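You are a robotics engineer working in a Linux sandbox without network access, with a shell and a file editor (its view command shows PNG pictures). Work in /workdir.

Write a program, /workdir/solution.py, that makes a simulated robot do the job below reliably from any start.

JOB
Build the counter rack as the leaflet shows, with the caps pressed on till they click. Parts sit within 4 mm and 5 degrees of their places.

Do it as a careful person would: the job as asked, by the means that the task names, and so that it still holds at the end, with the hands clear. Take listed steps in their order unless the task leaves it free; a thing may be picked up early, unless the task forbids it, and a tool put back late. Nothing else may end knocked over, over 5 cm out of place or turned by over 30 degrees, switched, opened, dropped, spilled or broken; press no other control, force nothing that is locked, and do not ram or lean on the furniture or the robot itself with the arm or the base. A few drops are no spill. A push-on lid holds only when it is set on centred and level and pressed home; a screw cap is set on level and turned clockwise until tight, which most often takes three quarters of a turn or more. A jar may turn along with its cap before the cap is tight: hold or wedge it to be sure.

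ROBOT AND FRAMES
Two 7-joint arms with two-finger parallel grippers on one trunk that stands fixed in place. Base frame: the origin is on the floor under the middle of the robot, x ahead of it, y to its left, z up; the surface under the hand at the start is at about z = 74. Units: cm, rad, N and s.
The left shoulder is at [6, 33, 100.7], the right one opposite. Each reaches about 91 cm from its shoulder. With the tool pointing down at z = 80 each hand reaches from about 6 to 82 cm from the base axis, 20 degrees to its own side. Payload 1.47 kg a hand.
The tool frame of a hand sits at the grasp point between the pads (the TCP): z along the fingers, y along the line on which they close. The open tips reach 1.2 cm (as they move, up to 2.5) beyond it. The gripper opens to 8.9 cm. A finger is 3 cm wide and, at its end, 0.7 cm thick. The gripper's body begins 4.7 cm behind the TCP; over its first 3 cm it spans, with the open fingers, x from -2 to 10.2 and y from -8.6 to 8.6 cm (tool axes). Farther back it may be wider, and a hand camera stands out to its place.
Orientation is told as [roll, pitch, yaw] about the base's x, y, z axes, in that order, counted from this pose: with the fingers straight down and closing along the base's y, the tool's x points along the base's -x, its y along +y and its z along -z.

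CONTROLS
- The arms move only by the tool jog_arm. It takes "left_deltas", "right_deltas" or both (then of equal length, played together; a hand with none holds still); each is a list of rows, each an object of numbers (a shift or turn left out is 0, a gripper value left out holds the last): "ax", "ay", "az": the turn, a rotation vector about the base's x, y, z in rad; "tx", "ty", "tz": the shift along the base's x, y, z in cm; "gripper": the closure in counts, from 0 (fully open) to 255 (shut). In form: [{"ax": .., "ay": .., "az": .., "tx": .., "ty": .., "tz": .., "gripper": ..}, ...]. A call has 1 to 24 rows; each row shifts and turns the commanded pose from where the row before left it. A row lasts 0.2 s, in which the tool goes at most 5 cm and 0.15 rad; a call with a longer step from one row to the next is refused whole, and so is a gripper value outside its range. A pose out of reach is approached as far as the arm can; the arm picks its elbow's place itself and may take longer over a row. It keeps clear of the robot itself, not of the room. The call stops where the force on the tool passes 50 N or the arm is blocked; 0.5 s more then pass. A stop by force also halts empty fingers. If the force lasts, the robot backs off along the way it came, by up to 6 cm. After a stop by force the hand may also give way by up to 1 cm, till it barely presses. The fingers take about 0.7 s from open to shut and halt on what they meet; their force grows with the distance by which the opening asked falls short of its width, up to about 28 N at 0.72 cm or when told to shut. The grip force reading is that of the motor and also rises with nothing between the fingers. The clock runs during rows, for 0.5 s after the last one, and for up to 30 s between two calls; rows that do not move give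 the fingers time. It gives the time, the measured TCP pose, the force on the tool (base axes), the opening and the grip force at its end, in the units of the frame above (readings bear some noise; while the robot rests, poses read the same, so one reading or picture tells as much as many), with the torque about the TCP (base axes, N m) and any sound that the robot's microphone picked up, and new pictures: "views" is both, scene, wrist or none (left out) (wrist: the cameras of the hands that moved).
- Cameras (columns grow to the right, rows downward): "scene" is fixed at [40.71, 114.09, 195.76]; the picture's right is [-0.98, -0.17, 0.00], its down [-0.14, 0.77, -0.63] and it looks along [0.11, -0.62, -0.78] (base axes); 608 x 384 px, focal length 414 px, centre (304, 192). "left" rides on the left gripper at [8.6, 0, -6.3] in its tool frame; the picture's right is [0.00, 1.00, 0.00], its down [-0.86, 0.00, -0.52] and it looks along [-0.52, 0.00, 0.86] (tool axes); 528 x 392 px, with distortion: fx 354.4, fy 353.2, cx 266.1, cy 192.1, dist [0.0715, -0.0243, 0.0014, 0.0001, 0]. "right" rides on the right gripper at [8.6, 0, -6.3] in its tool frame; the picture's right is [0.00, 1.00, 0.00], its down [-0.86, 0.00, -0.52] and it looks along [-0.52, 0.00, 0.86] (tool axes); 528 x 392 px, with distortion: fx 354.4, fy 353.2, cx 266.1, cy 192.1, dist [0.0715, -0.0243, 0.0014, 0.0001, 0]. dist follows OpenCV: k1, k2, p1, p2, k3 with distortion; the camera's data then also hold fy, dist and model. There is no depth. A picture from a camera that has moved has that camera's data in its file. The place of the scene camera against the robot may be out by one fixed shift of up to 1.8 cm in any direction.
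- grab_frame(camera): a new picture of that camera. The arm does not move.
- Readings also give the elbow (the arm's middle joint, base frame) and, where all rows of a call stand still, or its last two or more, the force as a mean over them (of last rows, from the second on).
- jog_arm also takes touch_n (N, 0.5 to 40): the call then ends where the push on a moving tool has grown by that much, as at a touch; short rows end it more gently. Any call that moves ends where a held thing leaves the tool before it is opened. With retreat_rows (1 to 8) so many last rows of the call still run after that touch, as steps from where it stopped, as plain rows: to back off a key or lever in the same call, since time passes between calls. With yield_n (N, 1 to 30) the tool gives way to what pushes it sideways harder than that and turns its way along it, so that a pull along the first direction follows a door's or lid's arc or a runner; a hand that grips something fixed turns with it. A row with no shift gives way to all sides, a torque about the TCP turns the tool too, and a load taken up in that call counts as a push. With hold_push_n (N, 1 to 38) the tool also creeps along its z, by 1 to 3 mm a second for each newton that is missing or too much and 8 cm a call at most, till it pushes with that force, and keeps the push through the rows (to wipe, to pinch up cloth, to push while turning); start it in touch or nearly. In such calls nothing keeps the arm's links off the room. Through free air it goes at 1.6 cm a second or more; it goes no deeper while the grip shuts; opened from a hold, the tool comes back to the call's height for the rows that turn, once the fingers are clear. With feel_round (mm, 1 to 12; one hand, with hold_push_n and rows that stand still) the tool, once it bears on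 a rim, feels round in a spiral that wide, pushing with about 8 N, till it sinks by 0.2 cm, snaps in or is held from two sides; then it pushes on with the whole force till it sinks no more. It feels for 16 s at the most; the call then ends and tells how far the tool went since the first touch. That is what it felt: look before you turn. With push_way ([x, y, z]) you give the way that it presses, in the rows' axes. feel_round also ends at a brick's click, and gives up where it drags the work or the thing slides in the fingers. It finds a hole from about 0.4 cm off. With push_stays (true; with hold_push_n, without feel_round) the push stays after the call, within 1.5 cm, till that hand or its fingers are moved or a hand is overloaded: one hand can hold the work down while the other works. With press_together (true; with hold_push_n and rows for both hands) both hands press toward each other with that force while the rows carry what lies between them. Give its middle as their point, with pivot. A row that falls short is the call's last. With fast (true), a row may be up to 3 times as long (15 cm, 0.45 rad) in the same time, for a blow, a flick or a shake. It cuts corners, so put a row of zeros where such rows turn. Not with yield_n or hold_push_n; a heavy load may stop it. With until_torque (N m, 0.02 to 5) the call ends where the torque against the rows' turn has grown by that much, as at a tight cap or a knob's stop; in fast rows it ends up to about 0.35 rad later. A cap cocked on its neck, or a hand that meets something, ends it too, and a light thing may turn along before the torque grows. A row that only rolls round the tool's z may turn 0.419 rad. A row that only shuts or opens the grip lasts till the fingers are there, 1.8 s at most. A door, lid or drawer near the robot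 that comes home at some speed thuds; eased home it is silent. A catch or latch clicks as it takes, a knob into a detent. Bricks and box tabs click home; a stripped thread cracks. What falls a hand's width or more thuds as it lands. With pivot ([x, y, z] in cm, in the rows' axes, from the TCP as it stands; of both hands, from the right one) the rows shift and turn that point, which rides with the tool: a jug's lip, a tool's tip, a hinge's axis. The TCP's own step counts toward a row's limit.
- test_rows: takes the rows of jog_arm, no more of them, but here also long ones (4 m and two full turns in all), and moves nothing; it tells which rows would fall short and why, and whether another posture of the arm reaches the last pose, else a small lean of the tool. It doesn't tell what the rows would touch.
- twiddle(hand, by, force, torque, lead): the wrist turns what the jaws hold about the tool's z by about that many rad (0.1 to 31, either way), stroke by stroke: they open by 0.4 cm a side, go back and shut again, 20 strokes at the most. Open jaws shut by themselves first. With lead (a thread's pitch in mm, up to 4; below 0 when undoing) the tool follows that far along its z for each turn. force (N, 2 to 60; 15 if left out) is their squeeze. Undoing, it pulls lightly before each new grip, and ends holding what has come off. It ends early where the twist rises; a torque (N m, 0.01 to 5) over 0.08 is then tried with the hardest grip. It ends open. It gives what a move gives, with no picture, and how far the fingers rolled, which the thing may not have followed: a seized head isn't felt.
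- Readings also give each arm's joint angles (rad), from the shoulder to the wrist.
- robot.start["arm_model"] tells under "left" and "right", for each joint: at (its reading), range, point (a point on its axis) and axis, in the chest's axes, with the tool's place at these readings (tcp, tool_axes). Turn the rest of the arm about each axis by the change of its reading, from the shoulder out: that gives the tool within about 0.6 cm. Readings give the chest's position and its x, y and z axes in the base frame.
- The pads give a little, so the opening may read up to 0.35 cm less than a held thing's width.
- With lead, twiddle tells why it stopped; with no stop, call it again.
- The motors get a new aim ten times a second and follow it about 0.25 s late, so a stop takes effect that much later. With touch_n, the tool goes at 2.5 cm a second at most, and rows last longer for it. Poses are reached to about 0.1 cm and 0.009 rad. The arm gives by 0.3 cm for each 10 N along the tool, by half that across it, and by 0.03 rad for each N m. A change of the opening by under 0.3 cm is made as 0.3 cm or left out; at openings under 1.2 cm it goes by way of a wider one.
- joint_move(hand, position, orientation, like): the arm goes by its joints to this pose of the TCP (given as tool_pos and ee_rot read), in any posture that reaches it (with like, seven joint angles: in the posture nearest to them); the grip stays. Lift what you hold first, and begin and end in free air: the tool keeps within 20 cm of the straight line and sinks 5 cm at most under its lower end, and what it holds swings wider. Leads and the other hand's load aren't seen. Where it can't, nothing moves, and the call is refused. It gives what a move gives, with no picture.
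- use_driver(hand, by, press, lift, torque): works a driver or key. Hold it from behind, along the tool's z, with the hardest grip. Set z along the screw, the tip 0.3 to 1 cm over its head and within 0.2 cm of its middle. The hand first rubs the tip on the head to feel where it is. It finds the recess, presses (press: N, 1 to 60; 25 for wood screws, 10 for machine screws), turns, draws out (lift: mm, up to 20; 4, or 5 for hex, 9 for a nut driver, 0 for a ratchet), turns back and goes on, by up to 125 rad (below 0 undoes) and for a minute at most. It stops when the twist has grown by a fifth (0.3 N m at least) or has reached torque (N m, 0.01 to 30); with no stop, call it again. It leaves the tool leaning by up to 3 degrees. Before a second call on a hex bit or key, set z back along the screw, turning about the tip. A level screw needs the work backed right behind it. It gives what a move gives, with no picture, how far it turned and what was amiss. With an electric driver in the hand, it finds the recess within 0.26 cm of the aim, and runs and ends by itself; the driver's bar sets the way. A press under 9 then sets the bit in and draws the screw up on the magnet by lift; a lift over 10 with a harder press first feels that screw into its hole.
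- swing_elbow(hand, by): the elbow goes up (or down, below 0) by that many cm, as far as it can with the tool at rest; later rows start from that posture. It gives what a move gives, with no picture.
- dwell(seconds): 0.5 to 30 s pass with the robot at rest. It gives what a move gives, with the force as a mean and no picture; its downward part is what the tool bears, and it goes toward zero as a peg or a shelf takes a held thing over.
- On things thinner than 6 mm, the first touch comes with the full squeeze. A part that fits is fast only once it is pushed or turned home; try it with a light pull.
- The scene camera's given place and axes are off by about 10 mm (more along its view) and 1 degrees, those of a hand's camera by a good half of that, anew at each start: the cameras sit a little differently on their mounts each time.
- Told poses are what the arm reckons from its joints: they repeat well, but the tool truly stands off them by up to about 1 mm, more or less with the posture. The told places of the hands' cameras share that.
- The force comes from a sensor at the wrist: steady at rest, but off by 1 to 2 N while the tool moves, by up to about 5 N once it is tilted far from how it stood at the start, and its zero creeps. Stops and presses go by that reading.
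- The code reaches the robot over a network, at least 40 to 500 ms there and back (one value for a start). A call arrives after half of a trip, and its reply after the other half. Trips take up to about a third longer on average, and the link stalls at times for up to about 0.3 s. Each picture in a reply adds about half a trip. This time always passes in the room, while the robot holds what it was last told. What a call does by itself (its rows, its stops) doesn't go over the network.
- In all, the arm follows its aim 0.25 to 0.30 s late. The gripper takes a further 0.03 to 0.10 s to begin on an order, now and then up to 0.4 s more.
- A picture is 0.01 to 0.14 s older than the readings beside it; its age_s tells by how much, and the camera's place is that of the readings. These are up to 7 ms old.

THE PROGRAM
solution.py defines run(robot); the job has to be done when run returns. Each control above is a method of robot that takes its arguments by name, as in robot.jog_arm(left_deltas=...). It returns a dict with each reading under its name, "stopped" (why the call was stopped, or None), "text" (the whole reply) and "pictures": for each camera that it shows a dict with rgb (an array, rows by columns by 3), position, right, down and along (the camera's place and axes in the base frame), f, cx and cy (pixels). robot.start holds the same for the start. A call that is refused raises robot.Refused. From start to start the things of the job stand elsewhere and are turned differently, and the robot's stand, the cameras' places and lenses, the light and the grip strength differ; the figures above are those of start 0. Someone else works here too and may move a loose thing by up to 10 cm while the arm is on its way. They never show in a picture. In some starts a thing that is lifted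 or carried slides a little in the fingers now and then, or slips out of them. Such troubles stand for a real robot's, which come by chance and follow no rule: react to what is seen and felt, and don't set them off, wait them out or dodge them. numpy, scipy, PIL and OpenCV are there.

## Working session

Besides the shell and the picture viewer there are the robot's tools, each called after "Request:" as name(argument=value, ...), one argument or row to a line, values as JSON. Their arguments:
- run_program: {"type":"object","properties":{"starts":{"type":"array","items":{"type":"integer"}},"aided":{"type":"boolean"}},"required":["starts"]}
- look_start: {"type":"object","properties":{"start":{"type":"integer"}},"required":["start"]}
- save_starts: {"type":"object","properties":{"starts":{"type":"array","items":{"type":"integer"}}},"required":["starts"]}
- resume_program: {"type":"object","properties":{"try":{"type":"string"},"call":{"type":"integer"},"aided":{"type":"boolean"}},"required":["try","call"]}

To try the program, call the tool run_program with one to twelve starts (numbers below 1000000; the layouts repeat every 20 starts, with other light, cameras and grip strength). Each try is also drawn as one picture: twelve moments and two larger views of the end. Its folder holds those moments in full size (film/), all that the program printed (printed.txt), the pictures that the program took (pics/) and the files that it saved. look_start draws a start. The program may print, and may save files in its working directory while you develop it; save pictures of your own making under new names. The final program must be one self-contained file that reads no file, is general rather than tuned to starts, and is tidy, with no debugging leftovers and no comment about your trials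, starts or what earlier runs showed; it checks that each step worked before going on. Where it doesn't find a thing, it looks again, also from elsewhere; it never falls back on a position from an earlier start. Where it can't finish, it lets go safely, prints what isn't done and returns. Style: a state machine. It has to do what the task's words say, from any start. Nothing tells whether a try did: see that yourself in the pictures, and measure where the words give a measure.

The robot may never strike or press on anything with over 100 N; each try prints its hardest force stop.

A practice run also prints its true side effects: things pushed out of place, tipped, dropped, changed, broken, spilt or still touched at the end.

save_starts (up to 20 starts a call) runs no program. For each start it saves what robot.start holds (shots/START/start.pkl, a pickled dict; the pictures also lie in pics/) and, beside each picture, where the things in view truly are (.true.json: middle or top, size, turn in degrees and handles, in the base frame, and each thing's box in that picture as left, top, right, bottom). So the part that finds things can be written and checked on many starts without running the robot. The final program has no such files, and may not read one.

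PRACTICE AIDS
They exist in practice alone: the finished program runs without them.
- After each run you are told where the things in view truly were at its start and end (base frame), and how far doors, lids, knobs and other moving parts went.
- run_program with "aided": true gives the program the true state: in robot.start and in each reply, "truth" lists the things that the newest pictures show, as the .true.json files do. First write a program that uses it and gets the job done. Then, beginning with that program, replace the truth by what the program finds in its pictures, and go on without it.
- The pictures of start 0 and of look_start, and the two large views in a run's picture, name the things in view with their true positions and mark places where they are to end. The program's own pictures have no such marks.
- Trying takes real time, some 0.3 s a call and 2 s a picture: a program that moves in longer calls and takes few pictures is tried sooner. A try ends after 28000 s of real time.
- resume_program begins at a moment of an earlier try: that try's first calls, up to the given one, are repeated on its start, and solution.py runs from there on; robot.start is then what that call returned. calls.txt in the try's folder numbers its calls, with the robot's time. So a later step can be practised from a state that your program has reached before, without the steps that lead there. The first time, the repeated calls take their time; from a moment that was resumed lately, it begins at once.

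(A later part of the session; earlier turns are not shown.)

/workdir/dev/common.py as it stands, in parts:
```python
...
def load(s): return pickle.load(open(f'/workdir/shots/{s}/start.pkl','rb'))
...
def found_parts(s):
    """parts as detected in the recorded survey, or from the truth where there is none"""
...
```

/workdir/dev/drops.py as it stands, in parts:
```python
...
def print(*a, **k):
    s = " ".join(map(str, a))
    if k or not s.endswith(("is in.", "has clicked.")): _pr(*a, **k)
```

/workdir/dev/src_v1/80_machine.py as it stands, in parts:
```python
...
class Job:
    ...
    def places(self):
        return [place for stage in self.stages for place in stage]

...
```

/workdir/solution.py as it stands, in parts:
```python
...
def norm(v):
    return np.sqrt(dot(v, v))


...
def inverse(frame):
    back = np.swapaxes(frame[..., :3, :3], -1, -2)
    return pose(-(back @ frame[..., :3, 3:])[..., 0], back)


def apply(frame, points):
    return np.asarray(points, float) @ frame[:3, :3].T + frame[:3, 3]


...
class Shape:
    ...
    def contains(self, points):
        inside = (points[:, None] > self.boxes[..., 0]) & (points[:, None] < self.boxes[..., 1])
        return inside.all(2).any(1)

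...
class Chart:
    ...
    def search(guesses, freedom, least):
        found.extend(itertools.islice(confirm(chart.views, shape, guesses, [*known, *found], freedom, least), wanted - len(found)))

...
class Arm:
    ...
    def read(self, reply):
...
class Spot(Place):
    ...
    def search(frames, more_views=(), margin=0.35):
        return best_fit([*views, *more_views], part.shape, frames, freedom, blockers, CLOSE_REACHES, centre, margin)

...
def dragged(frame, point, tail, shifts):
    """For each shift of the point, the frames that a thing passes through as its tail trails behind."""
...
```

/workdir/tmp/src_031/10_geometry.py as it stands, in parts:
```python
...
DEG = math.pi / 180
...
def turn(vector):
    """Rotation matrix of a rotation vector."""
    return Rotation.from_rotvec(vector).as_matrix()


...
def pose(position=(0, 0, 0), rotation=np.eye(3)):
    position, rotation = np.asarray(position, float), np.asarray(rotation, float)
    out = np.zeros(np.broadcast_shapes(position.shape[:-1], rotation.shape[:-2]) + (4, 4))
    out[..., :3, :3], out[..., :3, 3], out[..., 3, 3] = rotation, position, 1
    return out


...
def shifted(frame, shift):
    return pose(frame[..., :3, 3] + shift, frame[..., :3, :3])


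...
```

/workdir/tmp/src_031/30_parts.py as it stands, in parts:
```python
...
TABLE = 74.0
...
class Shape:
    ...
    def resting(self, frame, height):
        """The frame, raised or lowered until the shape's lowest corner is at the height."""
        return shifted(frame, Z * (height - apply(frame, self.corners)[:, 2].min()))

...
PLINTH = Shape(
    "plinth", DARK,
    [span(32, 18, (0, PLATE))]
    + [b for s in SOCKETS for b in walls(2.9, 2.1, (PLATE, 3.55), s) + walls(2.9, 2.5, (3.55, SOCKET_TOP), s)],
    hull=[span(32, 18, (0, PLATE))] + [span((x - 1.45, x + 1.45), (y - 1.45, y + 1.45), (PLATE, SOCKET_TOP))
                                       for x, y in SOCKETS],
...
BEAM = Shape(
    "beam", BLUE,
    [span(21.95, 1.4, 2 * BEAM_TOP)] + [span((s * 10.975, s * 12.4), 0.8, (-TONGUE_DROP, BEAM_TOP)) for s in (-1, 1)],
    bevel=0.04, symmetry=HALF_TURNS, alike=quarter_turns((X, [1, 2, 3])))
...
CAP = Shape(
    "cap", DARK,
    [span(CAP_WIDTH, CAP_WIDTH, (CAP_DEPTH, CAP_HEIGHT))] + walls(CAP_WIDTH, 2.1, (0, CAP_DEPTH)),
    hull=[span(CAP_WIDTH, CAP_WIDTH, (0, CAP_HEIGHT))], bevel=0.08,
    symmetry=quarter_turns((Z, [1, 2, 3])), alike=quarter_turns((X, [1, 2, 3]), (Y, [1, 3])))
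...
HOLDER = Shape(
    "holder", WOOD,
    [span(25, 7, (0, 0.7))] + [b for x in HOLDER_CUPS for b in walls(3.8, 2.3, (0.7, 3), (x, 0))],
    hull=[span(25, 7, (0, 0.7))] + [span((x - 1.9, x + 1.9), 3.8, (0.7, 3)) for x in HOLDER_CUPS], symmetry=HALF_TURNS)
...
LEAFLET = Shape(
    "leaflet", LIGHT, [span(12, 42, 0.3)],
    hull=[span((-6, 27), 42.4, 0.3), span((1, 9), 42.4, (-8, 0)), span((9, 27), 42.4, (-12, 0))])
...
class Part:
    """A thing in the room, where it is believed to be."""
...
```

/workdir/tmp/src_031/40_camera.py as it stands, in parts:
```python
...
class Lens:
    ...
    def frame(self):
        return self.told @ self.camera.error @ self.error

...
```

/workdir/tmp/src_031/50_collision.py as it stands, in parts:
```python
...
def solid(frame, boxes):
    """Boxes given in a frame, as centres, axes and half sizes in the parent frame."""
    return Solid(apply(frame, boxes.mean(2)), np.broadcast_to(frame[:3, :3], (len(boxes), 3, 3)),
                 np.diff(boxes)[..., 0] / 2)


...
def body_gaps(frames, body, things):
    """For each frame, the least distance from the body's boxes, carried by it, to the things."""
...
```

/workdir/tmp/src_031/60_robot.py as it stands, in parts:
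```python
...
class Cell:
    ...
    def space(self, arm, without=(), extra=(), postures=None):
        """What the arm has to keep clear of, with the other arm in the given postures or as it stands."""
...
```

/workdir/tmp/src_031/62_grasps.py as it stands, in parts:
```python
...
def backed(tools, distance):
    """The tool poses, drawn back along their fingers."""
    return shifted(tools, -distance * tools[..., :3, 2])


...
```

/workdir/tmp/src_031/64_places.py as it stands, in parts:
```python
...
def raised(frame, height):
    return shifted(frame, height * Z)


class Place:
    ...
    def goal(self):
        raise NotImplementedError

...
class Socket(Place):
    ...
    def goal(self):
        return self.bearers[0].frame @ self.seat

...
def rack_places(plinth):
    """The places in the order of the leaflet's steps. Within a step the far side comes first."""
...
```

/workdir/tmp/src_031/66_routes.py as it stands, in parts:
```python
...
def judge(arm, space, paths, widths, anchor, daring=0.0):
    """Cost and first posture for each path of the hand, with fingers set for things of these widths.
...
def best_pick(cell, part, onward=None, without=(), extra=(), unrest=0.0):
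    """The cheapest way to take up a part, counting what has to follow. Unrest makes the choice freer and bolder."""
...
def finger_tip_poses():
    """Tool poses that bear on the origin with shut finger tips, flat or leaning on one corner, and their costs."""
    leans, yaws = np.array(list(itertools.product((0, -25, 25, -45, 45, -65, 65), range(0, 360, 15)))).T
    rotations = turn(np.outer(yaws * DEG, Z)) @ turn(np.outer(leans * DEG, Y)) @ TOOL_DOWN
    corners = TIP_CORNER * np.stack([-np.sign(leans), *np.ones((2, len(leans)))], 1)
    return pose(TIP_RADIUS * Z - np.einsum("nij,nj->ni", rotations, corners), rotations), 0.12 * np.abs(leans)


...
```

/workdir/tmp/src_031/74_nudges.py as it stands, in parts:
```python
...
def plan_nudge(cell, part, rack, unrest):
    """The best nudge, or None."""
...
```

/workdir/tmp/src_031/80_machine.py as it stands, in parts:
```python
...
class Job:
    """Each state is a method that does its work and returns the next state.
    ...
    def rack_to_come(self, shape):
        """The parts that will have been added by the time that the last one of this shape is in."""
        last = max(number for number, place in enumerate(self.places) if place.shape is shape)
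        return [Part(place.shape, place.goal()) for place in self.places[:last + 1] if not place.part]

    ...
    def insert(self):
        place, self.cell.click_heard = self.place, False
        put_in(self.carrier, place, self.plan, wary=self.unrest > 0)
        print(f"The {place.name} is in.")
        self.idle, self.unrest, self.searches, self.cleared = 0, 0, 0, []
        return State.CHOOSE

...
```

```bash
cd /workdir && cat dev/common.py; cat dev/src/55_motion.py; sed -n 1,141p dev/src/50_collision.py; grep -n "class Cell" -A70 dev/src/60_robot.py; ls shots | tr '\n' ' '
```

```text
import pickle, json, numpy as np, cv2
def load(s): return pickle.load(open(f'/workdir/shots/{s}/start.pkl','rb'))
def truth(s):
    out=[]
    for c in ['scene','left','right']:
        for t in json.load(open(f'/workdir/shots/{s}/pics/000_{c}.true.json'))['things']:
            if not any(o['name']==t['name'] and o['centre']==t['centre'] for o in out): out.append(t)
    return sorted(out,key=lambda t:t['name'])
def save(name,rgb): cv2.imwrite(f'/workdir/tmp/{name}.png',np.ascontiguousarray(rgb[...,::-1]))
def recs(n):
    import glob
    return pickle.load(open(glob.glob(f'/workdir/runs/{n:03d}_*/rec.pkl')[0],'rb'))
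def sheet(name,ims,cols=3,k=1.0):
    h=max(i.shape[0] for i in ims); w=max(i.shape[1] for i in ims)
    L=[np.pad(i,((0,h-i.shape[0]),(0,w-i.shape[1]),(0,0))) for i in ims]
    while len(L)%cols: L.append(L[0]*0)
    a=np.vstack([np.hstack(L[i:i+cols]) for i in range(0,len(L),cols)])
    if k!=1: a=cv2.resize(a,None,fx=k,fy=k,interpolation=cv2.INTER_CUBIC if k>1 else cv2.INTER_AREA)
    save(name,a)
def true_parts(T):
    """(shape, frame) from truth list; lying uprights are skipped"""
    import lib as L
    out=[]
    for t in T:
        sh={'rack upright':L.UPRIGHT,'rack beam':L.BEAM,'rack deck':L.DECK,'upright cap':L.CAP,'rack plinth':L.PLINTH,'upright holder':L.HOLDER}.get(t['name'])
        if sh is None or t['tilt']>3: continue
        R=L.turn(L.Z*(t['yaw']+90*(sh is L.HOLDER))*L.DEG)
        out.append((sh,L.pose(np.array(t['centre'])-R@sh.bounds.mean(1),R)))
    return out
def tool_of(state,h):
    import lib as L
    return L.pose(state[h+'_tool_pos'],L.Rotation.from_euler('xyz',state[h+'_ee_rot']).as_matrix()@L.TOOL_DOWN)
def view_of(r,cams):
    import lib as L
    h=r['h']; fb=L.finger_boxes(r['state'][h+'_opening'])[:8].copy(); fb[...,0]-=.1; fb[...,1]+=.1
    return L.View(r['pic'],cams[h],[(tool_of(r['state'],h),fb)])
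def overlay(view,parts,k=2,gamma=0.7,crop=None):
    import lib as L
    im=cv2.resize((255*(view.rgb/255)**gamma).astype(np.uint8),None,fx=k,fy=k,interpolation=cv2.INTER_CUBIC)
    for p in parts:
        i,P,o,ol=L.visible_edges(view,p.shape,p.frame,[q.blocker for q in parts if q is not p])
        for (u,v),a in zip((view.project(P)+.5)*k-.5,ol):
            cv2.circle(im,(int(u*16),int(v*16)),16,(255,0,0) if a else (255,255,0),-1,cv2.LINE_AA,4)
    if crop is not None:
        x0,y0,x1,y1=crop; im=im[int(y0*k):int(y1*k),int(x0*k):int(x1*k)]
    return im
def measure_faces(views,parts,shape,reach=3,blur=0.8):
    """offsets of each box face from the edge residuals"""
    import lib as L
    n=len(shape.boxes)*6; A=np.eye(n)*1e-2; b=np.zeros(n); D=[]
    for p in parts:
        if p.shape is not shape: continue
        for v in views:
            t=L.trace(v,shape,p.frame,[q.blocker for q in parts if q is not p],reach)
            if not t: continue
            t=L.Trace(*[x[~shape.printed[t.index]] for x in t]); J=np.zeros((len(t.index),n)); g=t.slopes@p.frame[:3,:3]
            for k in range(2):
                N=shape.normals[t.index,k]; ax=np.abs(N).argmax(1); side=(N.sum(1)>0).astype(int)
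                J[np.arange(len(ax)),shape.owner[t.index]*6+ax*2+side]=g[np.arange(len(ax)),ax]
            D.append((J,t.offsets,t.weights))
    J,O,W=[np.vstack(x) for x in zip(*D)]; x=np.zeros(n)
    for bl in np.geomspace(reach/2,blur,10):
        s,a,_=L.associate(O,W,J@x,bl); H=(J.T*s)@J+np.eye(n)*10; x=np.linalg.solve(H,(J.T*s)@a)
    return shape.boxes+x.reshape(-1,3,2),np.sqrt(np.diag(np.linalg.inv(H))).reshape(-1,3,2)
def survey(s):
    import glob
    return pickle.load(open(sorted(glob.glob(f'/workdir/runs/00[678]_start{s}/rec.pkl'))[-1],'rb'))
def survey_views(s):
    import lib as L
    cams={'left':L.Camera(),'right':L.Camera()}
    return [L.View(r['pic'],cams[r['h']],r['blockers']) for r in survey(s)]
def found_parts(s):
    """parts as detected in the recorded survey, or from the truth where there is none"""
    import lib as L, os
    SH={x.name:x for x in (L.PLINTH,L.UPRIGHT,L.BEAM,L.DECK,L.CAP,L.HOLDER,L.LEAFLET)}
    if os.path.exists(f'/workdir/tmp/found{s}.pkl'): return [L.Part(SH[n],f) for n,f in pickle.load(open(f'/workdir/tmp/found{s}.pkl','rb'))]
    P=[L.Part(*p) for p in true_parts(truth(s))]
    if not any(p.shape is L.PLINTH for p in P): P.append(L.Part(L.PLINTH,L.pose((71,10,74),L.turn(-L.Z*np.pi/2))))
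    P=[L.Part(p.shape,p.shape.resting(p.frame,74.)) for p in P]
    ref=found_parts(14); d=[p for p in P if p.shape is L.PLINTH][0].centre-ref[0].centre
    return P+[L.Part(p.shape,L.shifted(p.frame,d*(1,1,0))) for p in ref if p.shape in (L.LEAFLET,L.HOLDER) and not any(q.shape is p.shape for q in P)]
class Rec:
    """a recorded look: .view, .parts, .arms, .truth"""
    def __init__(s,run,n,cams=None):
        import lib as L, glob
        d=pickle.load(open(glob.glob(f'/workdir/runs/{run}/rec/{n}.pkl')[0],'rb')); s.d=d; s.h=d['h']
        SH={x.name:x for x in (L.PLINTH,L.UPRIGHT,L.BEAM,L.DECK,L.CAP,L.HOLDER,L.LEAFLET)}
        cam=(cams or {}).get(s.h) or L.Camera()
        if not cams or s.h not in cams: cam.error=d['error']; cam.table_tone=d['tone']
        if cams is not None: cams[s.h]=cam
        s.view=L.View(d['pic'],cam,d['blockers']); s.truth=d['truth']; s.arms=d['arms']; s.parts=[]
        for nm,f,done in d['parts']:
            s.parts.append(L.Part(SH[nm],f)); s.parts[-1].done=done
def show(run,ns,k=1.5,cols=2,name='a',gamma=.7):
    sheet(name,[overlay(r.view,r.parts,k=k,gamma=gamma) for r in (Rec(run,n) for n in ns)],cols)
def job_at(run,n,robot=None):
    """a Job with the beliefs of a recorded look"""
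    import lib as L
    r=Rec(run,n)
    class R: start=load(int(run.split('start')[1])%20); Refused=Exception
    j=L.Job(robot or R()); c=j.cell; c.unseen=[]; c.parts=r.parts
    for a in c.arms:
        d=r.arms[a.name]; a.tool,a.opening,a.joints,a.grip=d['tool'],d['opening'],d['joints'],d['grip']; a.pinch=a.opening
        a.load=None if d['load'] is None else c.parts[d['load']]
    j.places=L.rack_places([p for p in c.parts if p.shape is L.PLINTH][0])
    for pl in j.places:
        pl.part=next((p for p in c.parts if p.done and p.shape is pl.shape and L.norm(p.centre-L.apply(pl.goal(),p.shape.middle))<1.2),None)
    return j
def job_snap(run,n):
    """a Job with the beliefs of a state snapshot"""
    import lib as L
    d=pickle.load(open(f'/workdir/runs/{run}/snap/{n}.pkl','rb'))
    class R: start=load(int(run.split('start')[1])%20); Refused=Exception
    job=L.Job(R()); cell=job.cell; cell.unseen=[]
    SH={x.name:x for x in (L.PLINTH,L.UPRIGHT,L.BEAM,L.DECK,L.CAP,L.HOLDER,L.LEAFLET)}
    cell.parts=[L.Part(SH[nm],f,dn) for nm,f,dn in d['parts']]; job.places=L.rack_places(cell.parts[0])
    for pl,k in zip(job.places,d['places']): pl.part=None if k is None else cell.parts[k]
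    for pl in job.places[-4:]: pl.clicked=bool(pl.part)
    for a in cell.arms:
        e=d['arms'][a.name]; a.tool,a.opening,a.joints,a.grip,a.pinch=e['tool'],e['opening'],e['joints'],e['grip'],e['pinch']; a.aim=a.tool
        a.load=None if e['load'] is None else cell.parts[e['load']]
    return job
# --------------------------------------------------------------------------------------
# Postures and paths
# --------------------------------------------------------------------------------------

LEVERS = np.array([70.0, 70.0, 50.0, 50.0, 32.0, 32.0, 14.0])
JOINT_COSTS = np.array([0.35, 0.35, 0.3, 0.2, 0.25, 0.2, 0.12])
EASY_LOW, EASY_HIGH = np.array([(-2.85, -1.8, -2.85, 0.7, -2.85, -0.8, -2.85), (2.85, 1.85, 2.85, 2.7, 2.85, 1.9, 2.85)])
CREEP = 0.25
Reach = namedtuple("Reach", "costs joints")


def discomfort(kinematics, joints):
    """Cost of a posture: a low elbow, a stretched arm or a joint near its limit."""
    points = kinematics.frames(joints)[0]
    stretch = norm(points[:, 4] - points[:, 0]) - kinematics.upper - kinematics.fore
    return (0.04 * (kinematics.upper + points[:, 0, 2] - points[:, 3, 2]) + 1.2 * ramp(stretch, -3.0, 0.0)
            + 1.5 * (1 - ramp(kinematics.slack(joints), 0.1, 0.5)) + 0.3 * ramp(np.abs(joints[:, [0, 2]]), 1.5, 3.0).sum(1))


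def best_of_each(index, costs, count):
    """Positions of the cheapest few entries for each value of the index."""
    order = np.lexsort((costs, index))
    order = order[np.isfinite(costs[order])]
    rank = np.arange(len(order)) - np.searchsorted(index[order], index[order])
    return order[rank < count]


def follow_paths(space, paths, anchor, body, joints):
    """From the postures at the anchors of the paths: the least gap on the way, and the first posture."""
    kinematics, gaps = space.kinematics, np.full(len(joints), FAR)
    for steps in (range(anchor + 1, paths.shape[1]), range(anchor - 1, -1, -1)):
        now = joints
        for step in steps:
            before, (now, short) = now, kinematics.follow(now, paths[:, step], 4)
            failed = (short > 0.05) | (kinematics.slack(now) < 0.1) | (np.abs(now - before).max(1) > 0.9)
            gaps = np.where(failed, -FAR, np.minimum(gaps, space.arm_gaps(now, body)))
    return gaps, now


def reach_along(space, paths, body, present, wanted=None, anchor=-1):
    """For each path of tool poses, its cost and the posture to begin it in.

    The postures are sought at one pose of the path, the anchor, and followed to both of its ends.
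    The cheapest are tried first and, where none of them will do, some of all the others.
    """
    kinematics, anchor = space.kinematics, anchor % paths.shape[1]
    wanted = np.arange(len(paths)) if wanted is None else np.nonzero(wanted)[0]
    result = Reach(np.full(len(paths), np.inf), np.zeros((len(paths), 7)))
    index, joints = kinematics.solve(paths[wanted, anchor], 48)
    index, costs = wanted[index], discomfort(kinematics, joints) + np.abs(joints - present) @ JOINT_COSTS
    untried = np.ones(len(index), bool)
    for spread in (1.5, 30.0):
        untried &= np.isinf(result.costs[index])
        keep = best_of_each(index, np.where(untried, costs + spread * np.random.default_rng(0).random(len(costs)), np.inf), 10)
        untried[keep] = False
        gaps = space.arm_gaps(joints[keep], body)
        roomy = best_of_each(index[keep], np.where(gaps > 0.3, costs[keep] - 0.3 * gaps, np.inf), 3)
        keep, gaps = keep[roomy], gaps[roomy]
        if len(keep):
            on_the_way, first = follow_paths(space, paths[index[keep]], anchor, body, joints[keep])
            gaps = np.minimum(gaps, on_the_way)
            totals = np.where(gaps > 0.3, costs[keep] + 0.3 * (FAR - gaps), np.inf)
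            best = best_of_each(index[keep], totals, 1)
            result.costs[index[keep[best]]], result.joints[index[keep[best]]] = totals[best], first[best]
    return result


def postures_between(a, b, spacing=2.5):
    return np.linspace(a, b, int(norm((b - a) * LEVERS) / spacing) + 2)


def find_path(space, body, start, goal, clearance, limits):
    """Postures that lead from start to goal by straight moves of the joints, or None.

    The path keeps its clearance, except near an end that has less. The limits are the least x and
    the greatest distance to either side that the hand may have.
    """
    kinematics, ends, random = space.kinematics, np.array([start, goal]), np.random.default_rng(1)

    def room(joints):
        x, y = kinematics.frames(joints)[2][:, :2, 3].T
        return np.min([space.gaps(joints, body), x - limits[0], limits[1] - np.abs(y)], 0)

    at_ends = room(ends)

    def clear(joints):
        allowed = at_ends - 0.3 + 0.08 * cdist(joints * LEVERS, ends * LEVERS)
        return room(joints) >= np.minimum(clearance, allowed.min(1))

    def edge_clear(a, b):
        joints = postures_between(a, b)
        return clear(joints[::5]).all() and clear(joints).all()

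    if edge_clear(start, goal):
        return [goal]
    nodes, known = ends, {(0, 1): False}
    for spread, stray in ((0.05, 0.0), (0.25, 0.0), (0.1, 8.0), (0.5, 4.0), (0.9, 0.0)):
        line = start + np.clip(random.uniform(-0.3, 1.3, (60, 1)), 0, 1) * (goal - start)
        lifts = random.uniform((-16, -10, 0), (4, 10, 34), (60, 3)) + random.normal(0, stray, (60, 3))
        fresh = kinematics.follow(line, shifted(kinematics.frames(line)[2], lifts), 4)[0] + random.normal(0, spread, (60, 7))
        fresh = np.clip(fresh, kinematics.low + 0.15, kinematics.high - 0.15)
        nodes = np.vstack([nodes, fresh[clear(fresh)]])
        weights = cdist(nodes * LEVERS, nodes * LEVERS) + 25.0
        for (a, b), free in known.items():
            weights[a, b] = weights[b, a] = weights[a, b] if free else np.inf
        for _ in range(250):
            lengths, previous = dijkstra(weights, indices=1, return_predecessors=True)
            if not np.isfinite(lengths[0]):
                break
            route = [0]
            while route[-1] != 1:
                route.append(previous[route[-1]])
            for a, b in itertools.pairwise(route):
                edge = (min(a, b), max(a, b))
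                if edge not in known:
                    known[edge] = edge_clear(nodes[a], nodes[b])
                if not known[edge]:
                    weights[a, b] = weights[b, a] = np.inf
                    break
            else:
                return list(nodes[route[1:]])
    return None


def is_easy(space, body, postures):
    """Whether the postures are well within the arm's ranges and well clear of what is in the space."""
    tools = space.kinematics.frames(postures)[2]
    return (((postures > EASY_LOW) & (postures < EASY_HIGH)).all() and space.gaps(postures, body).min() > 2.5
            and tools[:, 0, 3].max() < 80 and tools[:, 2, 3].max() < 135 and tools[:, 2, 2].max() < 0.3)


def short_moves(space, body, start, goal, longest):
    """The straight move of the joints, cut into pieces that each keep the tool near its own line.

    Where the going is not easy, the arm might take a way of its own over a long piece, so it creeps.
    """
    postures, length = np.linspace(start, goal, 15), np.abs(goal - start).max()
    places = space.kinematics.frames(postures)[2][:, :3, 3]
    astray = norm(places - np.linspace(places[0], places[-1], 15)).max()
    sink = min(places[0, 2], places[-1, 2]) - places[:, 2].min()
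    if length < CREEP or length < longest and astray < 12 and sink < 3 and is_easy(space, body, postures):
        return [goal]
    middle = (start + goal) / 2
    return short_moves(space, body, start, middle, longest) + short_moves(space, body, middle, goal, longest)
# --------------------------------------------------------------------------------------
# Distances between the robot and the things round it
# --------------------------------------------------------------------------------------

FAR = 4.0
Solid = namedtuple("Solid", "centres axes halves")


def solid(frame, boxes):
    """Boxes given in a frame, as centres, axes and half sizes in the parent frame."""
    return Solid(apply(frame, boxes.mean(2)), np.broadcast_to(frame[:3, :3], (len(boxes), 3, 3)),
                 np.diff(boxes)[..., 0] / 2)


def merged(solids):
    return Solid(*(np.concatenate(column) for column in zip(solid(pose(), np.zeros((0, 3, 2))), *solids)))


def grown(boxes, margin):
    return boxes + (-margin, margin)


def point_gaps(points, things):
    """Distance from each point to each box."""
    local = points @ things.axes.transpose(1, 0, 2).reshape(3, -1) - np.einsum("mi,mij->mj", things.centres, things.axes).ravel()
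    return norm(np.maximum(np.abs(local) - things.halves.ravel(), 0).reshape(len(points), len(things.halves), 3))


def near(things, points, reach):
    """The boxes that may come within reach of the points."""
    extent = np.einsum("mij,mj->mi", np.abs(things.axes), things.halves) + reach
    keep = ((things.centres + extent > points.min(0)) & (things.centres - extent < points.max(0))).all(1)
    return Solid(*(column[keep] for column in things))


def box_gaps(a, b):
    """Separation of boxes, pair by pair, along the best of their fifteen axes."""
    relative = a.axes.transpose(0, 2, 1) @ b.axes
    size = np.abs(relative)
    offset = np.einsum("nij,ni->nj", a.axes, b.centres - a.centres)
    gap = np.maximum((np.abs(offset) - a.halves - np.einsum("nij,nj->ni", size, b.halves)).max(1),
                     (np.abs(np.einsum("nij,ni->nj", relative, offset)) - b.halves
                      - np.einsum("nij,ni->nj", size, a.halves)).max(1))
    one, two = [1, 2, 0], [2, 0, 1]
    apart = (np.abs(offset[:, two, None] * relative[:, one] - offset[:, one, None] * relative[:, two])
             - a.halves[:, one, None] * size[:, two] - a.halves[:, two, None] * size[:, one]
             - b.halves[:, None, one] * size[:, :, two] - b.halves[:, None, two] * size[:, :, one])
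    length = np.sqrt(np.maximum(1 - size ** 2, 1e-9))
    return np.maximum(gap, np.where(length > 0.02, apart / length, -FAR).max((1, 2)))


def table_gaps(frames, body):
    """For each frame, how high over the table it carries the body's lowest corner."""
    depth = dot(np.abs(np.einsum("nj,bjk->nbk", frames[:, 2, :3], body.axes)), body.halves)
    return (frames[:, 2, :3] @ body.centres.T - depth).min(1) + frames[:, 2, 3] - TABLE


def body_gaps(frames, body, things):
    """For each frame, the least distance from the body's boxes, carried by it, to the things."""
    if len(frames) > 200 or not len(frames):
        return np.concatenate([np.zeros(0), *(body_gaps(frames[k:k + 200], body, things) for k in range(0, len(frames), 200))])
    centres = np.einsum("nij,bj->nbi", frames[:, :3, :3], body.centres) + frames[:, None, :3, 3]
    gaps, radii = np.full(len(frames), FAR), norm(body.halves)
    things = near(things, centres.reshape(-1, 3), radii.max() + FAR)
    if len(things.centres):
        rough = point_gaps(centres.reshape(-1, 3), things).reshape(len(frames), len(radii), -1)
        limit = np.minimum(gaps, (rough - body.halves.min(1)[:, None]).min((1, 2)))
        n, b, m = np.nonzero(rough - radii[:, None] < np.maximum(limit, 0)[:, None, None])
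        own = Solid(centres[n, b], frames[n, :3, :3] @ body.axes[b], body.halves[b])
        np.minimum.at(gaps, n, box_gaps(own, Solid(*(column[m] for column in things))))
    return gaps


def hand_boxes(opening, widest=None):
    return np.vstack([grown(PALM, 0.25), finger_boxes(opening, widest)])


def hand_solid(opening, widest=None):
    return solid(pose(), hand_boxes(opening, widest))


LINK_RADII = np.array([10.0, 7.5, 7.0, 7.0, 7.0, 7.0, 7.0, 6.3, 5.5, 5.0, 4.6, 4.8, 5.0, 5.2, 4.4, 4.4, 4.6, 5.2])
MOVING_BALLS, FORE_BALLS, BODY_BALLS = slice(2, None), slice(9, None), slice(0, 12)


def link_balls(points, axes, tools):
    """Centres of balls that enclose the arm from the shoulder to the gripper's flange."""
    shoulder, elbow, wrist, hinge = points[:, 0], points[:, 3], points[:, 4], axes[:, 5]
    upper = axes[:, 2] * dot(axes[:, 2], elbow - shoulder)[:, None]
    fore = axes[:, 4] * dot(axes[:, 4], wrist - elbow)[:, None]
    tcp, approach = tools[:, :3, 3], tools[:, :3, 2]
    return np.stack([shoulder, shoulder + 0.3 * upper, shoulder + 0.55 * upper, shoulder + 0.8 * upper,
                     elbow + 4 * axes[:, 3], elbow - 4 * axes[:, 3], (elbow + wrist) / 2 - 0.41 * fore,
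                     wrist - 0.72 * fore, wrist - 0.56 * fore, wrist - 0.41 * fore - 2 * hinge,
                     wrist - 0.28 * fore - 5 * hinge, wrist - 0.14 * fore - 7 * hinge, wrist - 7 * hinge, wrist,
                     tcp - 18 * approach, tcp - 22 * approach, tcp - 26.5 * approach,
                     (wrist + tcp - 23.5 * approach) / 2], 1)


def link_cubes(balls, scale):
    return balls[:, :, None] + scale * LINK_RADII[:, None, None] * (-1, 1)


class Space:
    """The room as one arm meets it: the table, the things, the trunk and the other arm."""

    ARM_MARGIN = 0.7

    def __init__(self, kinematics, things, balls, radii):
        self.kinematics, self.things, self.balls, self.radii = kinematics, things, balls, radii

    def hand_gaps(self, tools, body):
        return np.minimum(body_gaps(tools, body, self.things), table_gaps(tools, body))

    def arm_gaps(self, joints, body):
        """Least distance of the arm from everything, and of the hand and its load from the robot."""
        gaps = [self.batch_gaps(joints[k:k + 200], body) for k in range(0, len(joints), 200)]
        return np.concatenate([np.zeros(0), *gaps])

    def batch_gaps(self, joints, body):
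        points, axes, tools = self.kinematics.frames(joints)
        centres = link_balls(points, axes, tools)
        moving, radii = centres[:, MOVING_BALLS], LINK_RADII[MOVING_BALLS] + self.ARM_MARGIN
        gaps = np.minimum(FAR, (moving[..., 2] - radii).min(1) - TABLE)
        things = near(self.things, moving.reshape(-1, 3), radii.max() + FAR)
        if len(things.centres):
            apart = point_gaps(moving.reshape(-1, 3), things).min(1).reshape(len(tools), -1)
            gaps = np.minimum(gaps, (apart - radii).min(1))
        apart = cdist(moving.reshape(-1, 3), self.balls) - self.radii
        gaps = np.minimum(gaps, (apart.min(1).reshape(len(tools), -1) - radii).min(1))
        folded = norm(centres[:, FORE_BALLS, None] - centres[:, None, :2]) - LINK_RADII[:2]
        gaps = np.minimum(gaps, (folded.min(2) - LINK_RADII[FORE_BALLS]).min(1))
        others = np.concatenate([np.broadcast_to(self.balls, (len(tools),) + self.balls.shape), centres[:, BODY_BALLS]], 1)
        local = (others - tools[:, None, :3, 3]) @ tools[:, :3, :3]
        reach = np.r_[self.radii, LINK_RADII[BODY_BALLS]]
        posture, ball = np.nonzero(norm(local) - reach < (norm(body.centres) + norm(body.halves)).max() + FAR)
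        np.minimum.at(gaps, posture, point_gaps(local[posture, ball], body).min(1) - reach[ball])
        return gaps

    def gaps(self, joints, body):
        return np.minimum(self.arm_gaps(joints, body), self.hand_gaps(self.kinematics.frames(joints)[2], body))
143:class Cell:
144-    """The two arms and the things that they know of."""
145-
146-    def __init__(self, robot):
147-        self.robot = robot
148-        chest = pose(robot.start["chest position"], np.array(robot.start["chest axes"]).T)
149-        self.arms = [Arm(self, name, Kinematics(robot.start["arm_model"][name], chest)) for name in ("left", "right")]
150-        self.columns = np.array([arm.kinematics.shoulder - k * 6 * Z for arm in self.arms for k in range(2, 5)])
151-        self.parts = []
152-        self.unseen = [UNSEEN]
153-        self.click_heard = False
154-        self.random = np.random.default_rng(0)
155-        for arm in self.arms:
156-            arm.read(robot.start)
157-
158-    def call(self, control, **arguments):
159-        try:
160-            reply = getattr(self.robot, control)(**arguments)
161-        except self.robot.Refused as refusal:
162-            raise Refusal(f"{control} was refused: {refusal}") from None
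163-        for arm in self.arms:
164-            if f"{arm.name}_tool_pos" in reply:
165-                arm.read(reply)
166-        self.click_heard |= any(sound in reply["text"] for sound in ("snap", "click"))
167-        for arm in self.arms:
168-            if arm.load and (arm.opening < 0.5 * arm.pinch or f"({arm.name} hand): the held thing left" in reply["text"]):
169-                raise Lost(arm.load, "slipped out of the fingers")
170-        return reply
171-
172-    @property
173-    def rack(self):
174-        """The parts that are in their places, beginning with the plinth."""
175-        return [part for part in self.parts if part.done]
176-
177-    @property
178-    def free_arms(self):
179-        return [arm for arm in self.arms if not arm.load]
180-
181-    def blockers(self, but=None):
182-        return [part.blocker for part in self.parts if part is not but]
183-
184-    def space(self, arm, without=(), extra=(), postures=None):
185-        """What the arm has to keep clear of, with the other arm in the given postures or as it stands."""
186-        other = arm.other
187-        parts = [part for part in [*self.parts, *extra] if part is not arm.load and part not in without]
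188-        solids = [solid(*part.blocker) for part in parts] + [solid(pose(), boxes) for boxes in (BEHIND, *self.unseen)]
189-        balls, radii = [self.columns, other.kinematics.shoulder], [np.full(len(self.columns), 6.5), LINK_RADII[:1]]
190-        for posture in [other.joints] if postures is None else postures:
191-            frames = other.kinematics.frames(posture)
192-            solids.append(solid(frames[2][0], hand_boxes(other.opening)))
193-            if other.load and other.load not in without:
194-                solids.append(solid(frames[2][0] @ other.grip, other.load.shape.hull))
195-            balls.append(link_balls(*frames)[0])
196-            radii.append(LINK_RADII)
197-        return Space(arm.kinematics, merged(solids), np.vstack(balls), np.concatenate(radii))
198-
199-    def robot_blockers(self, arm):
200-        """The parts of the robot that may hide something from the arm's camera."""
201-        return [(arm.tool, grown(finger_boxes(arm.opening)[:8], 0.1)),
202-                (arm.other.tool, hand_boxes(arm.other.opening)), (pose(), link_cubes(arm.other.balls, 0.85))]
203-
204-
205-def viewing_tools(eyes, targets, rolls, dip=0.0):
206-    """Tool poses that put the camera at each eye, looking at its target, for several rolls.
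207-
208-    With a dip, the target shows so far above the picture's middle, away from the fingers.
209-    """
210-    along = unit(np.atleast_2d(targets - eyes))[:, None]
211-    level = unit(cross(along, unit(Z + 0.01 * X)))
212-    angles = 2 * math.pi * np.arange(rolls)[:, None] / rolls
213-    right = np.cos(angles) * level + np.sin(angles) * cross(along, level)
0 1 10 11 12 13 14 15 16 17 18 19 2 3 4 5 6 7 8 9 
```

```bash
cd /workdir && export OMP_NUM_THREADS=1 OPENBLAS_NUM_THREADS=1 && cat > tmp/far.py <<'E'
import sys,time; sys.path.insert(0,'/workdir/dev')
from common import *; import lib as L; from lib import *
np.set_printoptions(precision=2,suppress=True,linewidth=200)
def scene(nfill=8, at=(95.1,-3.6), yaw=25):
    class R: start=load(1); Refused=Exception
    job=Job(R()); cell=job.cell; cell.unseen=[]
    P=found_parts(1)
    pl=next(p for p in P if p.shape is PLINTH); pl.done=True
    cell.parts=[pl]+[p for p in P if p.shape in (LEAFLET,HOLDER)]
    job.places=rack_places(pl)
    for place in job.places[:nfill]:
        q=Part(place.shape,place.goal(),True); cell.parts.append(q); place.part=q
    b=Part(BEAM,BEAM.resting(pose((*at,75),turn(yaw*DEG*Z)@turn(X*math.pi/2)),TABLE)); cell.parts.append(b)
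    return job,b
if __name__=='__main__':
    job,b=scene(); cell=job.cell
    print([ (p.shape.name,p.centre) for p in cell.parts[:3]])
    print('leaflet gap',body_gaps(b.frame[None],solid(pose(),BEAM.hull),cell.space(cell.arms[0],[b],postures=()).things))
    for n in (0,4,7,8):
        job,b=scene(n); cell=job.cell; t=time.time()
        print(n,'pick',best_pick(cell,b,unrest=4).cost,'nudge',(lambda x:x and x.cost)(plan_nudge(cell,b,job.rack_to_come(CAP),4)),time.time()-t)
        tips,_=finger_tip_poses()
        for s in (-0.5,-0.46,-0.42,-0.38,-0.3):
            p=b.centre+s*24.8*b.frame[:3,0]+0.7*Z
            tools=shifted(tips,p+0.3*Z); paths=np.stack([backed(raised(tools,1.0),5.0),tools],1)
            print('  ',s,p,[int(np.isfinite(judge(a,cell.space(a,[b],postures=()),paths,np.zeros(len(paths)),1).costs).sum()) for a in cell.arms])
E
python3 tmp/far.py
```

```text
[('plinth', array([66.02, -0.16, 75.9 ])), ('holder', array([65.45, 42.95, 75.5 ])), ('leaflet', array([ 89.53, -32.46,  79.37]))]
leaflet gap [1.69]
0 pick inf nudge 33.29049734637732 1.022343635559082
   -0.5 [83.86 -8.84 75.4 ] [3, 16]
   -0.46 [84.76 -8.42 75.4 ] [0, 9]
   -0.42 [85.66 -8.   75.4 ] [0, 9]
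   -0.38 [86.56 -7.58 75.4 ] [0, 8]
   -0.3 [88.36 -6.74 75.4 ] [0, 4]
4 pick inf nudge None 0.49637460708618164
   -0.5 [83.86 -8.84 75.4 ] [0, 3]
   -0.46 [84.76 -8.42 75.4 ] [0, 2]
   -0.42 [85.66 -8.   75.4 ] [0, 0]
   -0.38 [86.56 -7.58 75.4 ] [0, 0]
   -0.3 [88.36 -6.74 75.4 ] [0, 0]
7 pick inf nudge None 0.39142489433288574
   -0.5 [83.86 -8.84 75.4 ] [0, 2]
   -0.46 [84.76 -8.42 75.4 ] [0, 2]
   -0.42 [85.66 -8.   75.4 ] [0, 0]
   -0.38 [86.56 -7.58 75.4 ] [0, 0]
   -0.3 [88.36 -6.74 75.4 ] [0, 0]
8 pick inf nudge None 0.39241504669189453
   -0.5 [83.86 -8.84 75.4 ] [0, 2]
   -0.46 [84.76 -8.42 75.4 ] [0, 2]
   -0.42 [85.66 -8.   75.4 ] [0, 0]
   -0.38 [86.56 -7.58 75.4 ] [0, 0]
   -0.3 [88.36 -6.74 75.4 ] [0, 0]
```

```bash
cd /workdir && export OMP_NUM_THREADS=1 OPENBLAS_NUM_THREADS=1 && cat > tmp/far2.py <<'E'
import sys; sys.path.insert(0,'/workdir/tmp')
from far import *
old=L.holds
def holds(part):
    shape = part.shape
    length = np.diff(shape.bounds).max() * part.frame[:3, shape.long_axis]
    for share in (0.0, -0.38, 0.38,-0.46,0.46):
        line = part.centre + share * length + np.outer(np.arange(13, -3, -0.1), Z)
        inside = shape.contains(apply(inverse(part.frame), line))
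        if inside.any(): yield line[inside.argmax()], -2.3 * share * length * (1, 1, 0)
L.holds=holds
job,b=scene(8); cell=job.cell
for k in range(4):
    n=plan_nudge(cell,b,job.rack_to_come(CAP),k)
    print('pick',best_pick(cell,b,unrest=k).cost,'nudge',n and (n.cost,n.arm.name,n.path[1][:3,3],n.path[2][:3,3],n.path[1][:3,2]))
    if not n: break
    p=n.path[1][:3,3]; pt,tail=min(holds(b),key=lambda h:norm(h[0]-p))
    b.frame=dragged(b.frame,pt,tail,(n.path[2][:3,3]-p)[None])[-1,0]; print('  ->',b.centre)
E
timeout 200 python3 tmp/far2.py; python3 - <<'E'
import ast,re,collections
src=open('/workdir/solution.py').read(); t=ast.parse(src)
names=collections.Counter(re.findall(r'[A-Za-z_]\w*',src))
defs=[n.name for n in ast.walk(t) if isinstance(n,(ast.FunctionDef,ast.ClassDef))]+[x.id for n in t.body if isinstance(n,ast.Assign) for tg in n.targets for x in ast.walk(tg) if isinstance(x,ast.Name)]
print('named once:',[d for d in defs if names[d]==1])
docs=[ast.get_docstring(n) for n in ast.walk(t) if isinstance(n,(ast.Module,ast.FunctionDef,ast.ClassDef)) and ast.get_docstring(n)]+re.findall(r'#.*',src)
print([d for d in docs if re.search(r'\b(trial|try|tries|runs?|starts?|earlier|practice|truth|test)\b',d,re.I)])
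print('truth' in src, re.findall(r'^(?:import|from) .*',src,re.M), re.findall(r'\bopen\(|imread|imwrite|np\.load|np\.save',src))
E
```

```text
pick inf nudge None
named once: ['survey', 'choose', 'insert', 'set_down', 'recover', 'inspect', 'give_up']
['Whether the lines from one start to the ends pass through any of the boxes.', 'Postures that lead from start to goal by straight moves of the joints, or None.\n\nThe path keeps its clearance, except near an end that has less. The limits are the least x and\nthe greatest distance to either side that the hand may have.', 'A step did not work; the state machine decides what to try next.']
False ['import itertools', 'import math', 'import warnings', 'from collections import namedtuple', 'from enum import Enum, auto', 'from functools import cache', 'import cv2', 'import numpy as np', 'from scipy.ndimage import map_coordinates', 'from scipy.sparse.csgraph import dijkstra', 'from scipy.spatial.distance import cdist', 'from scipy.spatial.transform import Rotation'] []
```

```bash
cd /workdir && for f in runs/031_start*/printed.txt runs/032_start*/printed.txt; do echo "$(dirname $f | cut -d_ -f2) out=$(grep -a -c 'slipped out' $f) slid=$(grep -a -c 'has slid' $f) miss=$(grep -a -c 'did not get hold' $f) touch=$(grep -a -c 'touched' $f) $(tail -1 $f | cut -c1-30)"; done; cmp solution.py tmp/solution_031.py && echo unchanged
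```

```text
start124 out=0 slid=1 miss=0 touch=0 The rack is built.
start125 out=0 slid=0 miss=0 touch=0 The rack is built.
start126 out=0 slid=1 miss=0 touch=0 The rack is built.
start127 out=0 slid=0 miss=0 touch=0 The rack is built.
start128 out=1 slid=2 miss=0 touch=0 The rack is built.
start129 out=0 slid=0 miss=0 touch=0 The rack is built.
start130 out=1 slid=0 miss=0 touch=0 The rack is built.
start131 out=0 slid=0 miss=0 touch=0 The rack is built.
start132 out=0 slid=0 miss=1 touch=0 The rack is built.
start133 out=2 slid=0 miss=0 touch=0 The rack is built.
start134 out=5 slid=1 miss=0 touch=0 The rack is built.
start135 out=0 slid=0 miss=0 touch=0 The rack is built.
start136 out=1 slid=0 miss=1 touch=0 The rack is built.
start137 out=1 slid=2 miss=1 touch=0 The rack is built.
start138 out=0 slid=0 miss=1 touch=0 The rack is built.
start139 out=0 slid=2 miss=0 touch=0 The rack is built.
start140 out=0 slid=1 miss=0 touch=0 The rack is built.
start141 out=3 slid=0 miss=0 touch=0 Not done: upper near beam, upp
start142 out=0 slid=2 miss=0 touch=0 The rack is built.
start143 out=0 slid=0 miss=0 touch=0 The rack is built.
unchanged
```

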